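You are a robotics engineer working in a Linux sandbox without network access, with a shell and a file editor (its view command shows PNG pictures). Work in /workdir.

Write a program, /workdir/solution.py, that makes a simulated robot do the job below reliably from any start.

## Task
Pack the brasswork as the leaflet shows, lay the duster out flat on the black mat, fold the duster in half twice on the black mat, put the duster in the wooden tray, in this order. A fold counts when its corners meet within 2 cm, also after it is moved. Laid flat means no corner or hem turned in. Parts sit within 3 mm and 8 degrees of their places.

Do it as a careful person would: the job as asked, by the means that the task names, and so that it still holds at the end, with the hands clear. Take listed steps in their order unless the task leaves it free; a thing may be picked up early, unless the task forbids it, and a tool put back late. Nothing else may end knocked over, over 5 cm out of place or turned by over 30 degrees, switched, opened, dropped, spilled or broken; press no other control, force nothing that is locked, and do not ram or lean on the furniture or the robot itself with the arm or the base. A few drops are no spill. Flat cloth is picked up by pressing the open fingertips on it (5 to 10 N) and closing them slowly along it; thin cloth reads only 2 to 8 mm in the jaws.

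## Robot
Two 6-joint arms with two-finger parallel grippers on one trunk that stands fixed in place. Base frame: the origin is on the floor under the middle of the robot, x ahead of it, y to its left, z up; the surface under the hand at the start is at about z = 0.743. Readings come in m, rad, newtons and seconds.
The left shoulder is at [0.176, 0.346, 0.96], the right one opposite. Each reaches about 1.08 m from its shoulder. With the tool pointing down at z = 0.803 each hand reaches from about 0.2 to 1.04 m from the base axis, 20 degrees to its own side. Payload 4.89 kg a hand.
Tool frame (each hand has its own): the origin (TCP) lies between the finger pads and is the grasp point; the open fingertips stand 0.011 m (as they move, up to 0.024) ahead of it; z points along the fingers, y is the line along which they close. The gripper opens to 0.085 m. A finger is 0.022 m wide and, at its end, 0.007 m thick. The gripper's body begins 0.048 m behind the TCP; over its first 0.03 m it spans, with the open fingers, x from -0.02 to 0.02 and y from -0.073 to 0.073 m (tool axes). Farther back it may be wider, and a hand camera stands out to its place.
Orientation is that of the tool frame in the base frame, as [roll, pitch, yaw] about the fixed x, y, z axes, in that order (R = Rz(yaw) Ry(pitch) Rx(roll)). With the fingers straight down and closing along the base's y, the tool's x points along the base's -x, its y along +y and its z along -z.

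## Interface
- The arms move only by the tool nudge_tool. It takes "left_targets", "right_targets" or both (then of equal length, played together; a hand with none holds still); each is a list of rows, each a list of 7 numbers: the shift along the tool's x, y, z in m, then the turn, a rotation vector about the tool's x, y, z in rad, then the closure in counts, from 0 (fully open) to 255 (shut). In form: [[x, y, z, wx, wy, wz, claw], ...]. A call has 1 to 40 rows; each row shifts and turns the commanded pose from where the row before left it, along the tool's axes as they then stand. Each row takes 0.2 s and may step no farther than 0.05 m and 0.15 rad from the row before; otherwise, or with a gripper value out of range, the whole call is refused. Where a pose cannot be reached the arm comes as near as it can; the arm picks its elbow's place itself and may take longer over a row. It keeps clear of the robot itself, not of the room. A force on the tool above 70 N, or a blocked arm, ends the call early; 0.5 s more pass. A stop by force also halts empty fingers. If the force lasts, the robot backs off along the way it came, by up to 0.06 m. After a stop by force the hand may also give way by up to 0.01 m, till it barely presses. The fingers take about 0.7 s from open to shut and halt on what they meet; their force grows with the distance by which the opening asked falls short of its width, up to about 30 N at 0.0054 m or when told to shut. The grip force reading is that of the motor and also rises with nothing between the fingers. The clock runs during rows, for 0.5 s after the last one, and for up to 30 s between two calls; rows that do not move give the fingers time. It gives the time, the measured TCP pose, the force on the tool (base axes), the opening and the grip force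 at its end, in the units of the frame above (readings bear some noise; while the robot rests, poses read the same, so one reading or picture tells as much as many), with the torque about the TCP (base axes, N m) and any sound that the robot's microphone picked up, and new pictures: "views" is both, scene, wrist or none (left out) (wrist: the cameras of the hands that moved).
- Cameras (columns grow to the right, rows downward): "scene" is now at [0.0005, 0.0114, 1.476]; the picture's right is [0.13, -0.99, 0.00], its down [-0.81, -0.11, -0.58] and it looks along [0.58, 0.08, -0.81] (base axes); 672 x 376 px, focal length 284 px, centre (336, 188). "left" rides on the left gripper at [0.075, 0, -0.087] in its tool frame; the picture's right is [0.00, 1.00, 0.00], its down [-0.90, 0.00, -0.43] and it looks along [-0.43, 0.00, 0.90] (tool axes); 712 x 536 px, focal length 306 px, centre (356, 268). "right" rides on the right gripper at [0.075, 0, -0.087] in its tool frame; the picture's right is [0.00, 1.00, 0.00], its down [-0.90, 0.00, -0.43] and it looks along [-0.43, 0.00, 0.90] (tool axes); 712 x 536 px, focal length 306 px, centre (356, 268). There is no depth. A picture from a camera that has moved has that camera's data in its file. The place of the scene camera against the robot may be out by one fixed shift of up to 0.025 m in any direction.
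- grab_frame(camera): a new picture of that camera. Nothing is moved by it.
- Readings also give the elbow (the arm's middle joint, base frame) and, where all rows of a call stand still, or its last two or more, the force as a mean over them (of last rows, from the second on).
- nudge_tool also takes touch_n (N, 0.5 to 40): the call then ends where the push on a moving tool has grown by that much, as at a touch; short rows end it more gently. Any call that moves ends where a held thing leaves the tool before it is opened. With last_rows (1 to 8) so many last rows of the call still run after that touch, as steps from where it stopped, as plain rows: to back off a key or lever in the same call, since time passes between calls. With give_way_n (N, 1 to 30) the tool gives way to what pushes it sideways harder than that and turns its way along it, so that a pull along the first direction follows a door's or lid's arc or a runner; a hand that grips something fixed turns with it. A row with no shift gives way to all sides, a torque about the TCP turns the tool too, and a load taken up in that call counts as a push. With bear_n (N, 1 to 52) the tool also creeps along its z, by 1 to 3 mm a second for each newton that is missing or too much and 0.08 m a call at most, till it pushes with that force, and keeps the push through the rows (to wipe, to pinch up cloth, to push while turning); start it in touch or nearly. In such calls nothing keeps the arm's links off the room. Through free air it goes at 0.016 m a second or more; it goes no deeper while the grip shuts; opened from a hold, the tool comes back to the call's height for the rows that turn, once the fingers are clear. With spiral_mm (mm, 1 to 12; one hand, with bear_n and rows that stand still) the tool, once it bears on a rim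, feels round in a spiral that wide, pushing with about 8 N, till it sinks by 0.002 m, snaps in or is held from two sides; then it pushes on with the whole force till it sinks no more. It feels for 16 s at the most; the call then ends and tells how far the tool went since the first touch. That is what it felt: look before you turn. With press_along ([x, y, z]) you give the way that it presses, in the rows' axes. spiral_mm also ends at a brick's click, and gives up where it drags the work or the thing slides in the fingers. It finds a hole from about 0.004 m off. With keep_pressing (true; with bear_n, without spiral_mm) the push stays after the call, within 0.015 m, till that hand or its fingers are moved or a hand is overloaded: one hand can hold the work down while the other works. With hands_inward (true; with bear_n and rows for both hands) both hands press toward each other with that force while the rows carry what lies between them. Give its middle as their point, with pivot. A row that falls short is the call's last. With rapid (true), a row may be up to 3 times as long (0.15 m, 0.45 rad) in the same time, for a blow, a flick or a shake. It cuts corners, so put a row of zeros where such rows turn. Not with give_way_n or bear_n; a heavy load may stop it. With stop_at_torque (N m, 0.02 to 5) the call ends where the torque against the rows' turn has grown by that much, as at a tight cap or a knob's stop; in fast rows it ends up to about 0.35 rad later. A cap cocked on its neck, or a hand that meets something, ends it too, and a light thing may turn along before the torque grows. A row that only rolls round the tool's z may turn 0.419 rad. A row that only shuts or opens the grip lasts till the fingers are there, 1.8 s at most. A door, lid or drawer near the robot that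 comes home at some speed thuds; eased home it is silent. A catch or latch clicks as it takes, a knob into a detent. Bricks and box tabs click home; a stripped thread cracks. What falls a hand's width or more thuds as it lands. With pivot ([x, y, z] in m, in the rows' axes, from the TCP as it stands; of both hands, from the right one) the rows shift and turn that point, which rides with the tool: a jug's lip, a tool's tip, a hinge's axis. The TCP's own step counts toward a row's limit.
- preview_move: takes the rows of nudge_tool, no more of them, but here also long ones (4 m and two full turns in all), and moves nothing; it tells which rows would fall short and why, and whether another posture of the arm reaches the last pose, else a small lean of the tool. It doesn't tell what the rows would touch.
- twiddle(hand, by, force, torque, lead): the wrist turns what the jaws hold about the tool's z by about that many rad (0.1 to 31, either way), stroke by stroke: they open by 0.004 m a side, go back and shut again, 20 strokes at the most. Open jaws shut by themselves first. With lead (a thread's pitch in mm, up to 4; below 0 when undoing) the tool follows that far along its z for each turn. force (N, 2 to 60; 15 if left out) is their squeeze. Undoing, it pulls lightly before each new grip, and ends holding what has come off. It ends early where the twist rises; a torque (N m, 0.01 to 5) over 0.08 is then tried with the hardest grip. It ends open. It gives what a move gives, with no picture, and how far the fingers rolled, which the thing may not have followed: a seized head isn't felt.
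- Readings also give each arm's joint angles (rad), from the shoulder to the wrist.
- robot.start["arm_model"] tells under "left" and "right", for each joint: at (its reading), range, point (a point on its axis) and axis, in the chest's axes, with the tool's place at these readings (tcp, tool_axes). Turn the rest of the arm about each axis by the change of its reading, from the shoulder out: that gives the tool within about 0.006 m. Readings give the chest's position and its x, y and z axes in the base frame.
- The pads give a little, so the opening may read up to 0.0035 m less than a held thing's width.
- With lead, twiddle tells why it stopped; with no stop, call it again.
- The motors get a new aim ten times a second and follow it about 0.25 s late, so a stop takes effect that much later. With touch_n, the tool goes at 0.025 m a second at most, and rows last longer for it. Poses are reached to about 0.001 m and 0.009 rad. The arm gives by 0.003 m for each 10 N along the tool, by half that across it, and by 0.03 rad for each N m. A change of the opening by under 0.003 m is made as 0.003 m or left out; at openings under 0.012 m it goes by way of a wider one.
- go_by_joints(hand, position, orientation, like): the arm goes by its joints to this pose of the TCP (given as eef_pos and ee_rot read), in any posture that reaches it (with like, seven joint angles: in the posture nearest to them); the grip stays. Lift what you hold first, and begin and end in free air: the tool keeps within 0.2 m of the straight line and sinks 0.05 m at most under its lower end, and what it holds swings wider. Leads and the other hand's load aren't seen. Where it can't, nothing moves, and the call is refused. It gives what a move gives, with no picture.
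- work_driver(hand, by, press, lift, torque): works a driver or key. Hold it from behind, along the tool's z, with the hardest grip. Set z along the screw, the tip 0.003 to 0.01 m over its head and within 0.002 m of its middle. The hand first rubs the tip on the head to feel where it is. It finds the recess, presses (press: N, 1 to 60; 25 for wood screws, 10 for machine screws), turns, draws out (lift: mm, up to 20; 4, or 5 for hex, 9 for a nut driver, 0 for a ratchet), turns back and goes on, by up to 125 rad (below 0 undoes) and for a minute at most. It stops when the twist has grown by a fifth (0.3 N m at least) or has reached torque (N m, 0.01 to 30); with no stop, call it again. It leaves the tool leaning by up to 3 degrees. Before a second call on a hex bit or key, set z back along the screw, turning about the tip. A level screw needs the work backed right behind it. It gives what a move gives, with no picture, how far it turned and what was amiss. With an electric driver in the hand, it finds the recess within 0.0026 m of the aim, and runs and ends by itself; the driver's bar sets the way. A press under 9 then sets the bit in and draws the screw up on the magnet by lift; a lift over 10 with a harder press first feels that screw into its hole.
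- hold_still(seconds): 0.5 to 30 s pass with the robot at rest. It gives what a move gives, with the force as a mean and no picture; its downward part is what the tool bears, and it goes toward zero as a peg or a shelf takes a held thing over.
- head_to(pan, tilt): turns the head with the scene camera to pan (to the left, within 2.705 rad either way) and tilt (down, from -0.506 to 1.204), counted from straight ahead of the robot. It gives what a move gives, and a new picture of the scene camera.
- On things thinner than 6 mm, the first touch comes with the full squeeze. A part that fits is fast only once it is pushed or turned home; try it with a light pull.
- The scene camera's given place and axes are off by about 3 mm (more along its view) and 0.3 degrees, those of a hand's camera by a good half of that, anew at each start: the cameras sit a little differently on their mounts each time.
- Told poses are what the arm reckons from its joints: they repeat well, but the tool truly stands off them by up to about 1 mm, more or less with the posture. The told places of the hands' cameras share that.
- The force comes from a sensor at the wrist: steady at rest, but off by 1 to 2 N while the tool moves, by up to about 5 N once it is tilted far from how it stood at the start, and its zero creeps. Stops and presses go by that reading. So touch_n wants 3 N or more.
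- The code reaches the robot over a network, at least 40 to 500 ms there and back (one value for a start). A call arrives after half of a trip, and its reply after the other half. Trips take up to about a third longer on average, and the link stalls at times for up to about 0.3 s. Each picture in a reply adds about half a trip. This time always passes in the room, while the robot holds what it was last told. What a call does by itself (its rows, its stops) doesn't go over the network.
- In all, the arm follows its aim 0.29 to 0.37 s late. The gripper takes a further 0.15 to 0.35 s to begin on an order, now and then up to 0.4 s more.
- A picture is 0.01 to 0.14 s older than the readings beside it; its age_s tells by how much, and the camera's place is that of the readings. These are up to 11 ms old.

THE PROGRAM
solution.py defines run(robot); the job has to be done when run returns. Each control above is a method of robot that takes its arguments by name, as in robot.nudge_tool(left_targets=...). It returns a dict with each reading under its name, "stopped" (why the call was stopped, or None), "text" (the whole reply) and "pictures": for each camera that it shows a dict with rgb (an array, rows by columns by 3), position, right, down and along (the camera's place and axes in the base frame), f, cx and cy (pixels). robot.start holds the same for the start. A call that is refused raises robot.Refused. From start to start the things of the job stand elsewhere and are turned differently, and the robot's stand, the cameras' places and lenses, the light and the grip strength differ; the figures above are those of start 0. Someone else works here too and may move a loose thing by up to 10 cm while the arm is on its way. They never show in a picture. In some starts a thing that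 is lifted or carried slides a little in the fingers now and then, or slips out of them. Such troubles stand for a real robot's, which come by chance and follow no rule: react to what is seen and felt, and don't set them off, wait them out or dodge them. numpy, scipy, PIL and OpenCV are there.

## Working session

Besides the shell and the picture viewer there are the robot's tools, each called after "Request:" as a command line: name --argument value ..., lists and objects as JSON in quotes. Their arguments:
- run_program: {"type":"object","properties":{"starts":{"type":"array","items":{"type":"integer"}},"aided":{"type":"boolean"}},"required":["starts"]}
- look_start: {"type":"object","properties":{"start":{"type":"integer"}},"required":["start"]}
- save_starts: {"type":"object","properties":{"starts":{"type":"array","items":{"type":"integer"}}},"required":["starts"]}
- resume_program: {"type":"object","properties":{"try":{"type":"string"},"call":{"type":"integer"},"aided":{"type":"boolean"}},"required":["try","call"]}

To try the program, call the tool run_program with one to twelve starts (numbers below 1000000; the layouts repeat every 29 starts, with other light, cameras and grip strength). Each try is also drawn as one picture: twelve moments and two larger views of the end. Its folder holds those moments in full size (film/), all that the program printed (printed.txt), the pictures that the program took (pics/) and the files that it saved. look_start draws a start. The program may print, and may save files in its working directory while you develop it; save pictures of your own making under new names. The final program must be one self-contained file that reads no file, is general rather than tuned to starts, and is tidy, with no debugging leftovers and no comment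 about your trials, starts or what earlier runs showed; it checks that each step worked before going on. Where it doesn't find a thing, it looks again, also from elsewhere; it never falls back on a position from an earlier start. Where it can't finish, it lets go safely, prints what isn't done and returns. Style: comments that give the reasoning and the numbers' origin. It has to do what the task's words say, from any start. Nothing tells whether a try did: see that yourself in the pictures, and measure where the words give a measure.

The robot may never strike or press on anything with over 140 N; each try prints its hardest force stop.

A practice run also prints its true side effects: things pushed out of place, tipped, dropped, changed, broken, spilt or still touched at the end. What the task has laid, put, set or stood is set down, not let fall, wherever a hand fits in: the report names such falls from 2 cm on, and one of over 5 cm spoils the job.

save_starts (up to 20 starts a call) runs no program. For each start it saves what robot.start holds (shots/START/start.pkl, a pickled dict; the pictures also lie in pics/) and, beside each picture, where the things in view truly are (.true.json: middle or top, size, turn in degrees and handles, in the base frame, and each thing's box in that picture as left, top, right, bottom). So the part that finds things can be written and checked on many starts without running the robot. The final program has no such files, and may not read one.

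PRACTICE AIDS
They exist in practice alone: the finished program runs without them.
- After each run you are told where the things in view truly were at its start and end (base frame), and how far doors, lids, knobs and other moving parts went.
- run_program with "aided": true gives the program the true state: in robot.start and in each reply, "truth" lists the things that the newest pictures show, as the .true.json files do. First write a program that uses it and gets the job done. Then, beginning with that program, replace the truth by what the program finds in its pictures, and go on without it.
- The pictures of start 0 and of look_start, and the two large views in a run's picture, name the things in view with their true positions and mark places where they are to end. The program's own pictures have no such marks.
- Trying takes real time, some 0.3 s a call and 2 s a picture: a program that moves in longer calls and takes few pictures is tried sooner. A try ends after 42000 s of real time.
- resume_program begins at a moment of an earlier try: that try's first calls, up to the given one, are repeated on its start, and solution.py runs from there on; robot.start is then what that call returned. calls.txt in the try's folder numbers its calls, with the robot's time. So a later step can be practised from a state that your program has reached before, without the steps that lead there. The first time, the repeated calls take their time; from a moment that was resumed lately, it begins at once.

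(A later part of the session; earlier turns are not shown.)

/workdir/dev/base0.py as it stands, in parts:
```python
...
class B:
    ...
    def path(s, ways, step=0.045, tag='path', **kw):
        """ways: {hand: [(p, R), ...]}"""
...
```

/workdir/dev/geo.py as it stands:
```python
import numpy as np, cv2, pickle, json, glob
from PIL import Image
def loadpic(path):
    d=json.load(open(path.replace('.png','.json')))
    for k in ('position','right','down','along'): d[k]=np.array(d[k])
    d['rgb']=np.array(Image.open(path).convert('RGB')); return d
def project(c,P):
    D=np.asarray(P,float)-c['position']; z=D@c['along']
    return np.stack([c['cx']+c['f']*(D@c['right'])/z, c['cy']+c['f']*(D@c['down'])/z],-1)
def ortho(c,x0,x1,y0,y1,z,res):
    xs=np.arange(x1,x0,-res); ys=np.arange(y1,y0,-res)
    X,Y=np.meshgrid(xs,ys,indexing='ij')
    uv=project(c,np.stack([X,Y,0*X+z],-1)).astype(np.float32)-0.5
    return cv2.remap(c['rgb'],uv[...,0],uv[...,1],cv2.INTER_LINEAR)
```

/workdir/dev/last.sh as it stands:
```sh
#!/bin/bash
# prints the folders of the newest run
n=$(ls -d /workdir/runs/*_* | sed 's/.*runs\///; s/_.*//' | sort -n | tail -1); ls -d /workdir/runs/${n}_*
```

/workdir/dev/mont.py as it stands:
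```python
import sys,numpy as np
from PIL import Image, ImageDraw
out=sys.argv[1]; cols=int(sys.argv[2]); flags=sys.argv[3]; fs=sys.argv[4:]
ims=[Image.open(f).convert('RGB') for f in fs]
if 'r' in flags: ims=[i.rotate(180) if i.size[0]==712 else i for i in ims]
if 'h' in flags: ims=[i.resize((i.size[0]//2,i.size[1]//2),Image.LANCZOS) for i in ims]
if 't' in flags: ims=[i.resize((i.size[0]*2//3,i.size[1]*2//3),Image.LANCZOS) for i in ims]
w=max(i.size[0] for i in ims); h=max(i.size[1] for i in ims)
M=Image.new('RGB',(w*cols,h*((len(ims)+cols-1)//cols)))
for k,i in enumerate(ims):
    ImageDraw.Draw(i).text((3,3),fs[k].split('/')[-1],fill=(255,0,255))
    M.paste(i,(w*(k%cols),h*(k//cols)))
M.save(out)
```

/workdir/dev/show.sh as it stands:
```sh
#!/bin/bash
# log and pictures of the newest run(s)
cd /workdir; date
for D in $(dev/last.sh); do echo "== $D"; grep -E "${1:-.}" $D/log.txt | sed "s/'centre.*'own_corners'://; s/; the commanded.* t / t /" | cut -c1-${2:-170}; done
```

Request:
resume_program --try "runs/008_start0" --call 25 --aided true

```text
start 0: the program ran to its end; ended at 137 s after 26 calls; force stops 0; side effects: none; picture: runs/009_start0/film.png
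truly, at the start (base frame, m): engine lamp middle [0.451, 0.706, 0.773], turned -23.0 degrees; safety valve middle [0.416, 0.572, 0.769], turned -5.0 degrees; engine lamp middle [0.548, 0.661, 0.773], turned 61.0 degrees; grease cup middle [0.426, 0.429, 0.758], turned -166.0 degrees; whistle middle [0.419, 0.487, 0.777], turned -14.0 degrees; grease cup middle [0.464, 0.628, 0.758], turned 4.0 degrees; duster middle [0.765, -0.352, 0.742], its own corners [[0.629, -0.112, 0.744], [0.537, -0.466, 0.755], [0.891, -0.583, 0.737], [0.992, -0.216, 0.741]], 100% lying open; black mat top [0.535, 0.1, 0.743], turned 90.0 degrees; brass tray top [0.456, -0.332, 0.745], turned -86.0 degrees; wooden tray middle [0.456, -0.332, 0.754], turned -86.0 degrees; carrying block middle [0.57, 0.495, 0.752], turned -90.0 degrees
truly, at the end (base frame, m): engine lamp middle [0.451, 0.706, 0.773], turned -23.0 degrees; safety valve middle [0.416, 0.572, 0.769], turned -5.0 degrees; engine lamp middle [0.548, 0.661, 0.773], turned 61.0 degrees; grease cup middle [0.426, 0.429, 0.758], turned -166.0 degrees; whistle middle [0.419, 0.487, 0.777], turned -14.0 degrees; grease cup middle [0.464, 0.628, 0.758], turned 4.0 degrees; duster middle [0.479, 0.001, 0.753], its own corners [[0.528, 0.134, 0.744], [0.51, 0.066, 0.744], [0.583, 0.071, 0.744], [0.586, 0.071, 0.745]], 29% lying open; black mat top [0.535, 0.1, 0.743], turned 90.0 degrees; brass tray top [0.456, -0.332, 0.745], turned -86.0 degrees; carrying block middle [0.57, 0.495, 0.752], turned -90.0 degrees
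```

```bash
cd /workdir; dev/show.sh; python3 dev/mont.py dev/m.png 3 rt $(ls $(dev/last.sh)/pics/*.png | tail -7)
```

```text
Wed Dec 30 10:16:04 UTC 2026
== /workdir/runs/009_start0
DUSTER  { [[0.578, 0.236, 0.744], [0.577, -0.143, 0.744], [0.574, -0.157, 0.744], [0.581, 0.224, 0.745]], 'lies_open': 0.51}
over left [0.5594 0.1986 0.7763] F [0.2, 0.1, 0.5] gap 0.0 24.3 None t 75.0
grip left [0.5588 0.1987 0.7694] F [-0.4, 0.5, 2.4] gap 0.0 24.4 None t 77.3
slid left [0.5559 0.2104 0.7694] F [0.7, -1.7, 2.2] gap 0.0 24.2 None t 79.1
DUSTER slid { [[0.578, 0.236, 0.744], [0.577, -0.143, 0.744], [0.584, -0.147, 0.746], [0.578, 0.236, 0.746]], 'lies_open': 0.5}
path left [0.5559 0.211  0.8678] F [-0.3, 0.7, -0.9] gap 0.0 23.4 None t 80.7
DUSTER fix { [[0.578, 0.236, 0.744], [0.577, -0.143, 0.744], [0.584, -0.147, 0.746], [0.578, 0.235, 0.746]], 'lies_open': 0.51}
over right [ 0.5617 -0.1223  0.7757] F [-0.3, -0.4, 0.0] gap 0.0 23.6 None t 84.8
grip right [ 0.562  -0.1224  0.7696] F [-1.7, -0.4, 5.3] gap 0.0 24.0 None t 87.0
slid right [ 0.5549 -0.1187  0.7697] F [1.1, -0.7, 2.5] gap 0.0 24.4 None t 88.6
DUSTER slid { [[0.578, 0.236, 0.744], [0.577, -0.143, 0.744], [0.577, -0.143, 0.746], [0.578, 0.235, 0.746]], 'lies_open': 0.5}
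path right [ 0.5552 -0.118   0.8677] F [0.0, -0.1, -1.1] gap 0.0 24.1 None t 90.3
DUSTER fix { [[0.578, 0.236, 0.744], [0.577, -0.143, 0.744], [0.582, -0.145, 0.746], [0.578, 0.235, 0.746]], 'lies_open': 0.5}
path left [0.3996 0.1499 0.8999] F [-0.7, 0.5, -0.8] gap 0.0 24.3 None t 92.3
path right [ 0.5783 -0.1001  0.9005] F [-0.5, 1.0, -0.4] gap 0.0 24.0 None t 92.3
over left [0.4132 0.046  0.775 ] F [-0.9, 0.3, 0.0] gap 0.0851 0.0 None t 94.7
over right [0.5611 0.047  0.7753] F [0.2, 0.7, 0.4] gap 0.0847 0.1 None t 94.7
grip left [0.4211 0.0459 0.7577] F [-4.0, -0.1, 5.7] gap 0.0855 1.5 None t 97.7
grip right [0.5545 0.0464 0.7593] F [1.2, 0.0, 7.1] gap 0.0855 1.2 None t 97.7
closing left [0.4151 0.0463 0.7711] F [1.3, -0.3, 1.5] gap 0.0063 11.5 None t 111.1
closing right [0.5584 0.0476 0.7718] F [-0.7, 3.0, 9.9] gap 0.0033 29.9 None t 111.1
DUSTER pinched { [[0.557, 0.231, 0.744], [0.556, -0.138, 0.744], [0.585, -0.106, 0.744], [0.584, 0.177, 0.744]], 'lies_open': 0.44}
path left [0.4167 0.0465 0.8177] F [-0.7, 1.2, -1.4] gap 0.0063 11.6 None t 114.5
path right [0.5583 0.0467 0.8178] F [-0.2, 1.1, -0.7] gap 0.003 29.9 None t 114.5
DUSTER  { [[0.556, 0.223, 0.744], [0.552, -0.127, 0.744], [0.581, -0.095, 0.744], [0.582, 0.171, 0.744]], 'lies_open': 0.42}
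path left [0.4159 0.0459 0.7708] F [1.5, -0.3, 3.8] gap 0.0063 11.4 None t 117.7
path right [0.5587 0.047  0.7729] F [-1.2, 0.4, 12.6] gap 0.003 29.5 None t 117.7
lifted left [0.4159 0.1466 0.9336] F [0.2, -0.4, -1.2] gap 0.0063 11.2 None t 121.3
lifted right [0.5581 0.1475 0.9331] F [-0.4, 0.5, -0.5] gap 0.003 29.5 None t 121.3
DUSTER lifted { [[0.537, 0.211, 0.744], [0.51, 0.066, 0.744], [0.578, 0.12, 0.763], [0.568, 0.14, 0.763]], 'lies_open': 0.14}
laid left [ 0.4147 -0.0838  0.783 ] F [0.2, 0.0, -1.3] gap 0.0059 10.8 None t 127.1
laid right [ 0.5588 -0.0825  0.7854] F [-0.4, -1.3, 0.4] gap 0.003 29.9 None t 127.1
DUSTER laid { [[0.528, 0.134, 0.744], [0.51, 0.066, 0.744], [0.583, 0.071, 0.744], [0.586, 0.071, 0.745]], 'lies_open': 0.27}
grip left [ 0.4149 -0.0844  0.7829] F [-0.2, 0.2, -1.1] gap 0.02 0.0 None t 129.2
grip right [ 0.5587 -0.0825  0.7852] F [0.3, -1.2, 0.2] gap 0.02 0.0 None t 129.2
path left [ 0.414  -0.1344  0.7928] F [-0.7, -0.2, -1.6] gap 0.02 0.1 None t 131.1
path right [ 0.5587 -0.1334  0.795 ] F [0.7, -1.0, -0.1] gap 0.02 0.1 None t 131.1
DUSTER released { [[0.528, 0.134, 0.744], [0.51, 0.066, 0.744], [0.583, 0.071, 0.744], [0.586, 0.071, 0.745]], 'lies_open': 0.29}
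look left [0.4376 0.5211 0.9981] F [-0.3, 0.1, -0.5] gap 0.02 0.0 None t 135.8
look right [0.6349 0.0201 1.0804] F [-0.4, 0.3, -0.3] gap 0.02 0.1 None t 135.8
DUSTER FOLD2 { [[0.528, 0.134, 0.744], [0.51, 0.066, 0.744], [0.583, 0.071, 0.744], [0.586, 0.071, 0.745]], 'lies_open': 0.29}
```

View /workdir/dev/m.png

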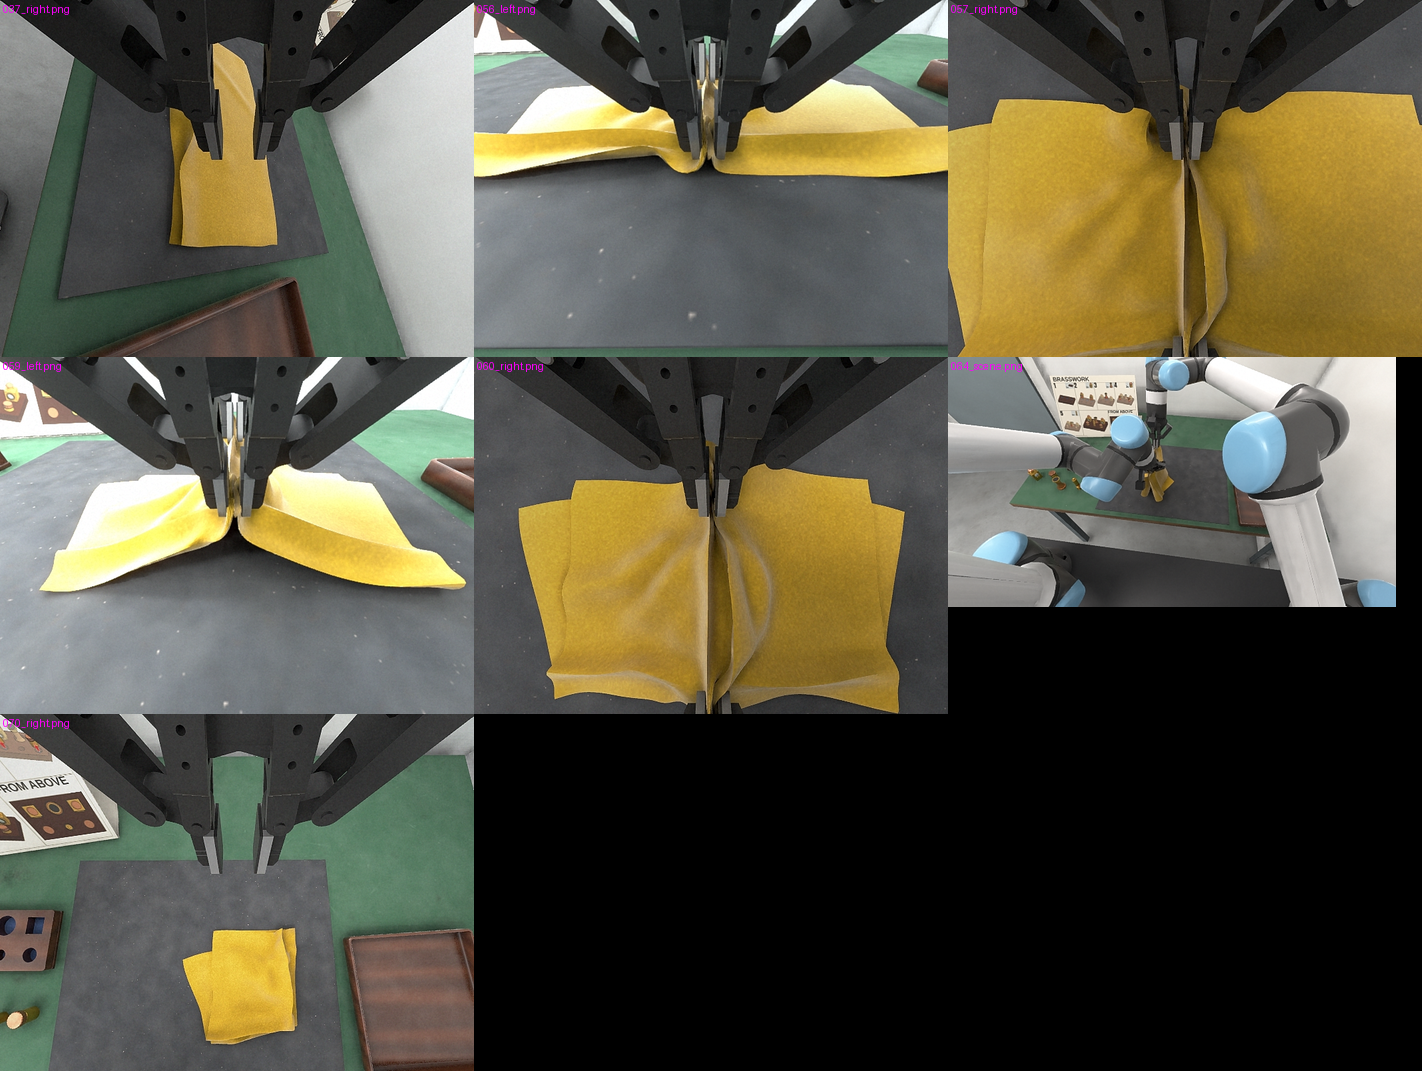

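```bash
cd /workdir; python3 - <<'E'
import sys; sys.path.insert(0,'dev')
from geo import *
import glob
ims=[]
for st,m in ((0,(0.535,0.1)),(28,(0.585,0.05)),(11,(0.635,0.05))):
    f=sorted(glob.glob(f'runs/008_start{st}/pics/*right.png'))[1]
    c=loadpic(f)
    ims.append(ortho(c,m[0]-0.23,m[0]+0.23,m[1]-0.28,m[1]+0.19,0.745,0.001)[:460,:470].copy())
for st in (3,22,10):
    s=pickle.load(open(f'shots/{st}/start.pkl','rb'))
    d=[t for t in json.load(open(f'shots/{st}/pics/000_scene.true.json'))['things'] if t['name']=='duster'][0]
    m=d['centre']
    ims.append(ortho(s['pictures']['right'],m[0]-0.23,m[0]+0.23,m[1]-0.235,m[1]+0.235,0.742,0.001)[:460,:470].copy())
for im in ims:
    im[::20,::4]=(255,0,0); im[::4,::20]=(255,0,0)
Image.fromarray(np.vstack([np.hstack(ims[:3]),np.hstack(ims[3:])])).save('dev/m.png')
E
python3 dev/mont.py dev/m2.png 2 r runs/009_start0/pics/037_right.png runs/009_start0/pics/070_right.png
```

```text
(no output)
```

View /workdir/dev/m.png

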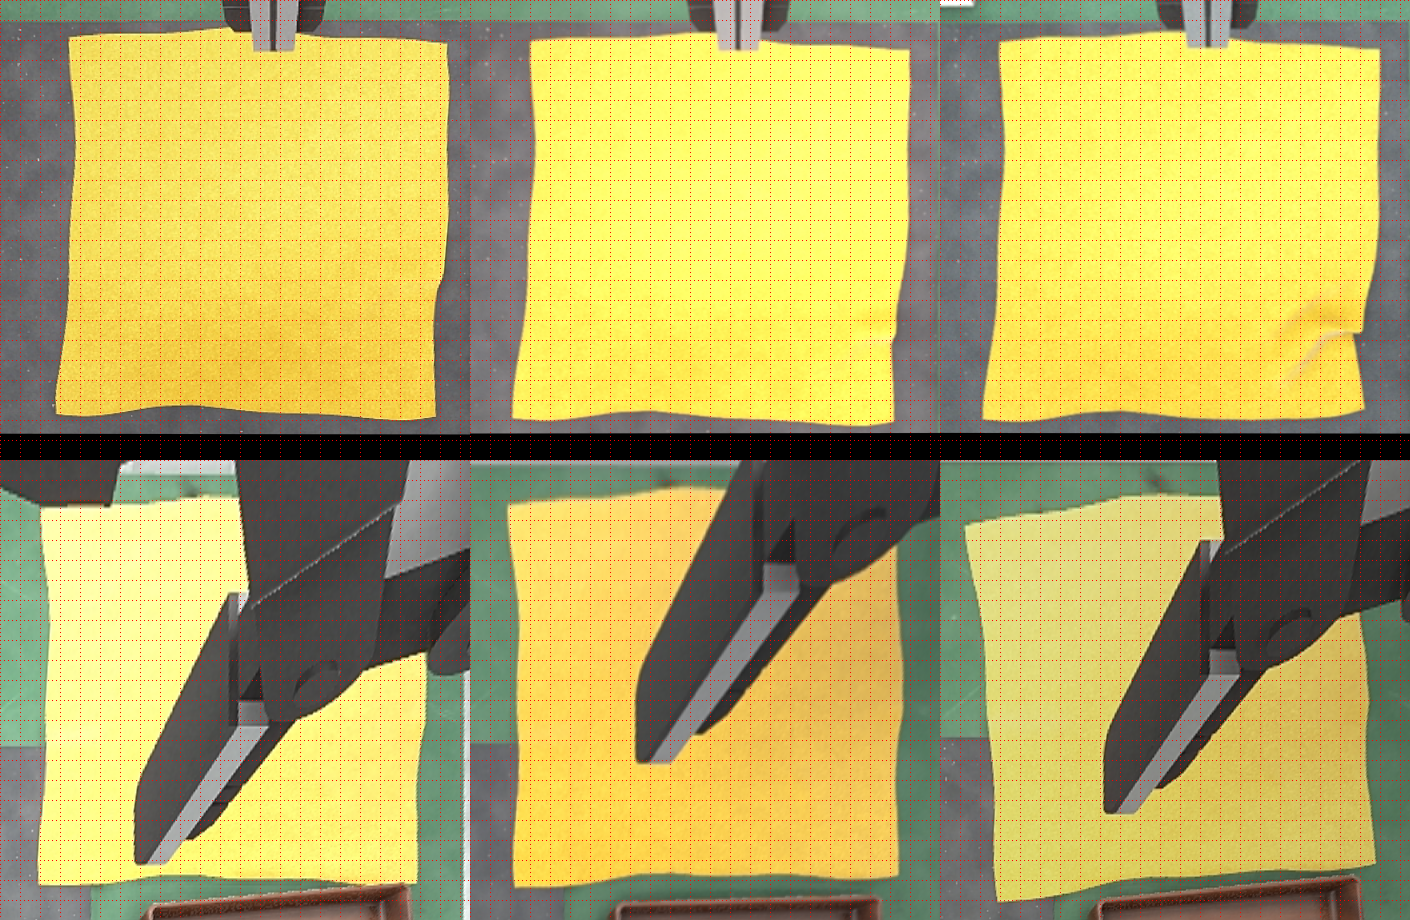

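```bash
cd /workdir; ls; ls dev runs; cat dev/base0.py; cat dev/logwrap.py; cat dev/geo.py; cat dev/mont.py; cat dev/last.sh dev/show.sh
```

```text
dev
pics
runs
shots
solution.py
start0
dev:
base0.py
geo.py
last.sh
logwrap.py
m.png
m2.png
mont.py
sheet.py
sheet0.png
sheet1.png
sheet2.png
sheet3.png
sheet4.png
show.sh

runs:
002_start1
004_start0
005_start22
006_start22
007_start4
007_start9
008_start0
008_start11
008_start19
008_start20
008_start22
008_start26
008_start28
008_start3
009_start0
import numpy as np, cv2, pickle, time
from scipy.spatial.transform import Rotation as Rot
np.set_printoptions(suppress=True, precision=4, linewidth=200)
L, R = 'left', 'right'
def down(yaw=0.0, pitch=0.0, roll=0.0):
    return Rot.from_euler('z', yaw) * Rot.from_euler('y', -pitch) * Rot.from_euler('x', roll) * Rot.from_matrix(np.diag([-1., 1., -1.]))
def counts(gap):
    return float(np.clip(255 * (1 - gap / 0.085), 0, 255))
class B:
    def __init__(s, robot):
        s.r = robot; s.last = robot.start
        s.claw = {h: (255 if s.last[h + '_finger_gap'] < 0.012 else counts(s.last[h + '_finger_gap'])) for h in (L, R)}
    def pose(s, h):
        return np.array(s.last[h + '_eef_pos']), Rot.from_euler('xyz', s.last[h + '_ee_rot'])
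    def show(s, tag, hs):
        for h in hs:
            print(tag, h, np.array(s.last[h + '_eef_pos']), 'F', s.last[h + '_contact_force'], 'gap', s.last[h + '_finger_gap'], s.last[h + '_finger_force'], s.last['stopped'], 't', s.last['time'])
    def path(s, ways, step=0.045, tag='path', **kw):
        """ways: {hand: [(p, R), ...]}"""
        cur = {h: s.pose(h) for h in ways}
        rows = {h: [] for h in ways}
        for k in range(len(next(iter(ways.values())))):
            tg = {h: (np.array(ways[h][k][0], float), ways[h][k][1] if ways[h][k][1] is not None else cur[h][1]) for h in ways}
            n = 1
            for h in ways:
                n = max(n, np.ceil(np.linalg.norm(tg[h][0] - cur[h][0]) / step), np.ceil((cur[h][1].inv() * tg[h][1]).magnitude() / 0.14))
            for h in ways:
                w = (cur[h][1].inv() * tg[h][1]).as_rotvec()
                for i in range(int(n)):
                    Ri = cur[h][1] * Rot.from_rotvec(w * i / n)
                    rows[h].append([float(v) for v in [*Ri.inv().apply((tg[h][0] - cur[h][0]) / n), *(w / n), s.claw[h]]])
                cur[h] = tg[h]
        N = len(next(iter(rows.values())))
        for i in range(0, N, 40):
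            s.last = s.r.nudge_tool(**{h + '_targets': rows[h][i:i + 40] for h in ways}, **kw)
            if s.last['stopped']: break
        s.show(tag, ways)
        return s.last
    def go(s, h, p, R=None, step=0.045, **kw):
        return s.path({h: [(p, R)]}, step, **kw)
    def grip(s, hs, seq, **kw):
        s.last = s.r.nudge_tool(**{h + '_targets': [[0, 0, 0, 0, 0, 0, float(c)] for c in seq] for h in hs}, **kw)
        for h in hs: s.claw[h] = float(seq[-1])
        s.show('grip', hs)
        return s.last
    def snap(s, cam, name=None):
        r = s.r.grab_frame(camera=cam)
        if name: pickle.dump(r, open(name + '.pkl', 'wb'))
        if 'truth' in r: s.last['truth'] = r['truth']
        return r
    def thing(s, name):
        return [t for t in s.last.get('truth', []) if t['name'] == name]
    def corners(s, tag=''):
        d = s.thing('duster')
        if d:
            print('DUSTER', tag, {k: v for k, v in d[0].items() if k not in ('box', 'name', 'corners')})
            return np.array(d[0]['own_corners'])


AX = {L: np.array([0.06, 0.42]), R: np.array([0.06, -0.42])}
def unit(v): return np.asarray(v, float) / np.linalg.norm(v)
def rel(b, d, step=0.03, **kw):
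    return b.path({h: [(b.pose(h)[0] + np.array(v), None)] for h, v in d.items()}, step=step, **kw)
def look(b, m, tag='look'):
    b.path({L: [(b.pose(L)[0] * [1, 1, 0] + [0, 0, max(0.86, b.pose(L)[0][2])], None), ([m[0] - 0.1, m[1] + 0.42, 1.0], down())], R: [(b.pose(R)[0] * [1, 1, 0] + [0, 0, max(0.86, b.pose(R)[0][2])], None), ([m[0] + 0.1, m[1] - 0.08, 1.08], down(0, -0.25))]}, tag='look')
    b.snap(R); return b.corners(tag)
def slide(b, ways, tilt=0.0, f=7, step=0.02):
    """ways: {hand: [xy, ...]} fingertip tracks"""
    rot = {}
    for h, w in ways.items():
        d = w[0] - AX[h]
        rot[h] = down(np.arctan2(d[1], d[0]) if tilt else 0.0, tilt)
        b.claw[h] = 255
    tcp = lambda h, xy, z: np.array([*xy, z]) - rot[h].apply([0, 0, 0.024])
    z0 = 0.752 + 0.011 * np.sin(tilt)
    b.path({h: [(tcp(h, w[0], 0.86), rot[h]), (tcp(h, w[0], z0), rot[h])] for h, w in ways.items()}, tag='over')
    pa = [float(v) for v in rot[h].inv().apply([0, 0, -1])]
    b.grip(list(ways), [255] * 6, bear_n=f, press_along=pa)
    b.path({h: [(b.pose(h)[0] + [*(q - w[0]), 0], None) for q in w[1:]] for h, w in ways.items()}, step=step, bear_n=f, press_along=pa, tag='slid')
    b.corners('slid')
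    rel(b, {h: [0, 0, 0.1] for h in ways}, step=0.045)
def lay(b):
    C = b.corners()[:, :2]
    m = np.array(b.thing('black mat')[0]['top'])[:2]
    t = np.array(b.thing('wooden tray')[0]['centre'])[:2]
    e = unit(C[3] - C[0]); n = np.array([e[1], -e[0]])
    sa = 0.035
    while np.linalg.norm(np.maximum(np.abs(C[0] + sa * e + 0.022 * n - t) - 0.125, 0)) < 0.05: sa += 0.005
    sc = 0.345
    while np.linalg.norm(C[0] + sc * e + 0.022 * n - AX[R]) > 1.0: sc -= 0.005
    a, c = C[0] + sa * e + 0.022 * n, C[0] + sc * e + 0.022 * n
    d = max(np.linalg.norm(a - AX[L]), np.linalg.norm(c - AX[R]))
    tilt = float(np.clip((d - 0.86) / 0.14 * 0.55, 0, 0.55))
    print('stage1', sa, sc, a, c, d, tilt)
    mid = (a + c) / 2; half = np.linalg.norm(c - a) / 2
    end = np.array([C[:, 0].mean() - 0.19 + (sa + sc) / 2, m[1] - 0.01])
    b.claw = {L: 255, R: 255}
    b.path({L: [([0.5, m[1] + 0.1, 1.0], down())], R: [([0.75, m[1] - 0.25, 1.0], down())]})
    slide(b, {L: [a, end - [half, 0]], R: [c, end + [half, 0]]}, tilt)
    C = b.corners()[:, :2]
    e = unit(C[1] - C[0]); n = np.array([-e[1], e[0]])
    a, c = C[0] + 0.035 * e + 0.025 * n, C[0] + 0.27 * e + 0.025 * n
    tx = m[0] - 0.19 + 0.025
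    ya = m[1] - 0.04 + 0.19 - 0.035
    slide(b, {L: [a, np.array([a[0] - 0.03, ya - 0.03]), np.array([a[0] - 0.1, ya]), np.array([tx, ya])], R: [c, np.array([a[0] - 0.03, ya - 0.265]), np.array([a[0] - 0.1, ya - 0.235]), np.array([tx, ya - 0.235])]})
    return m
def pinch(b, spots, gap=0.085, f=8, n=14, shift=None, pics=False, parts=1):
    """spots: {hand: (xy, rot)}; shift: {hand: xy vector travelled while closing}"""
    hs = list(spots)
    for h in hs: b.claw[h] = counts(gap)
    b.path({h: [([*spots[h][0], 0.86], spots[h][1]), ([*spots[h][0], 0.775], spots[h][1])] for h in hs}, tag='over')
    c0 = counts(gap)
    b.grip(hs, [c0] * 10, bear_n=f)
    seq = np.linspace(c0, 255, n + 1)[1:]
    d = {h: np.zeros(3) if shift is None else spots[h][1].inv().apply([*shift[h], 0]) / n for h in hs}
    k = 0
    per = int(np.ceil(n / parts))
    while k < n:
        part = seq[k:k + per]
        lead = [[0, 0, 0, 0, 0, 0, float(seq[k - 1])]] * 3 if k else []
        b.last = b.r.nudge_tool(**{h + '_targets': lead + [[*map(float, d[h]), 0, 0, 0, float(c)] for c in part] for h in hs}, bear_n=f)
        b.show('closing', hs)
        if b.last['stopped']:
            k += max(1, int(b.last['stopped'].split('row ')[1].split()[0]) - len(lead))
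        else: k += per
    for h in hs: b.claw[h] = 255
    b.corners('pinched')
    if pics:
        for h in hs: b.snap(h)
def keep(b, ways, **kw):
    """path that goes on after a stop"""
    for k in range(len(next(iter(ways.values())))):
        for _ in range(3):
            if not b.path({h: [w[k]] for h, w in ways.items()}, **kw)['stopped']: break
def lay_down(b, hs, d, hang=0.19, tilt=0.8):
    """lift the ridge and lay it down toward d"""
    p = {h: b.pose(h)[0] for h in hs}; r = {h: b.pose(h)[1] for h in hs}
    d3 = np.array([*d, 0.0]); Z = np.array([0, 0, 1.0])
    turn = lambda a: Rot.from_rotvec(np.cross(Z, d3) * a)
    top = hang - 0.025
    keep(b, {h: [(p[h] + top * Z - 0.1 * d3, None)] for h in hs}, step=0.015, tag='lifted')
    b.corners('lifted'); b.snap('scene')
    b.path({h: [(p[h] + (top - 0.02) * Z - 0.04 * d3, r[h] * Rot.identity()), (p[h] + 0.07 * Z + 0.07 * d3, turn(tilt * 0.6) * r[h]), (p[h] + 0.012 * Z + 0.13 * d3, turn(tilt) * r[h])] for h in hs}, step=0.015, tag='laid')
    b.corners('laid')
    b.grip(hs, [counts(0.02)] * 2)
    rel(b, {h: 0.05 * d3 + 0.01 * Z for h in hs}, step=0.015)
    b.corners('released')
_run = run
def run(robot):
    import sys, traceback
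    old = sys.stdout; sys.stdout = open('log.txt', 'w', buffering=1)
    try: _run(robot)
    except Exception: traceback.print_exc(file=sys.stdout); traceback.print_exc(file=old)
    finally: sys.stdout.close(); sys.stdout = old
import numpy as np, cv2, pickle, json, glob
from PIL import Image
def loadpic(path):
    d=json.load(open(path.replace('.png','.json')))
    for k in ('position','right','down','along'): d[k]=np.array(d[k])
    d['rgb']=np.array(Image.open(path).convert('RGB')); return d
def project(c,P):
    D=np.asarray(P,float)-c['position']; z=D@c['along']
    return np.stack([c['cx']+c['f']*(D@c['right'])/z, c['cy']+c['f']*(D@c['down'])/z],-1)
def ortho(c,x0,x1,y0,y1,z,res):
    xs=np.arange(x1,x0,-res); ys=np.arange(y1,y0,-res)
    X,Y=np.meshgrid(xs,ys,indexing='ij')
    uv=project(c,np.stack([X,Y,0*X+z],-1)).astype(np.float32)-0.5
    return cv2.remap(c['rgb'],uv[...,0],uv[...,1],cv2.INTER_LINEAR)
import sys,numpy as np
from PIL import Image, ImageDraw
out=sys.argv[1]; cols=int(sys.argv[2]); flags=sys.argv[3]; fs=sys.argv[4:]
ims=[Image.open(f).convert('RGB') for f in fs]
if 'r' in flags: ims=[i.rotate(180) if i.size[0]==712 else i for i in ims]
if 'h' in flags: ims=[i.resize((i.size[0]//2,i.size[1]//2),Image.LANCZOS) for i in ims]
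if 't' in flags: ims=[i.resize((i.size[0]*2//3,i.size[1]*2//3),Image.LANCZOS) for i in ims]
w=max(i.size[0] for i in ims); h=max(i.size[1] for i in ims)
M=Image.new('RGB',(w*cols,h*((len(ims)+cols-1)//cols)))
for k,i in enumerate(ims):
    ImageDraw.Draw(i).text((3,3),fs[k].split('/')[-1],fill=(255,0,255))
    M.paste(i,(w*(k%cols),h*(k//cols)))
M.save(out)
#!/bin/bash
# prints the folders of the newest run
n=$(ls -d /workdir/runs/*_* | sed 's/.*runs\///; s/_.*//' | sort -n | tail -1); ls -d /workdir/runs/${n}_*
#!/bin/bash
# log and pictures of the newest run(s)
cd /workdir; date
for D in $(dev/last.sh); do echo "== $D"; grep -E "${1:-.}" $D/log.txt | sed "s/'centre.*'own_corners'://; s/; the commanded.* t / t /" | cut -c1-${2:-170}; done
```

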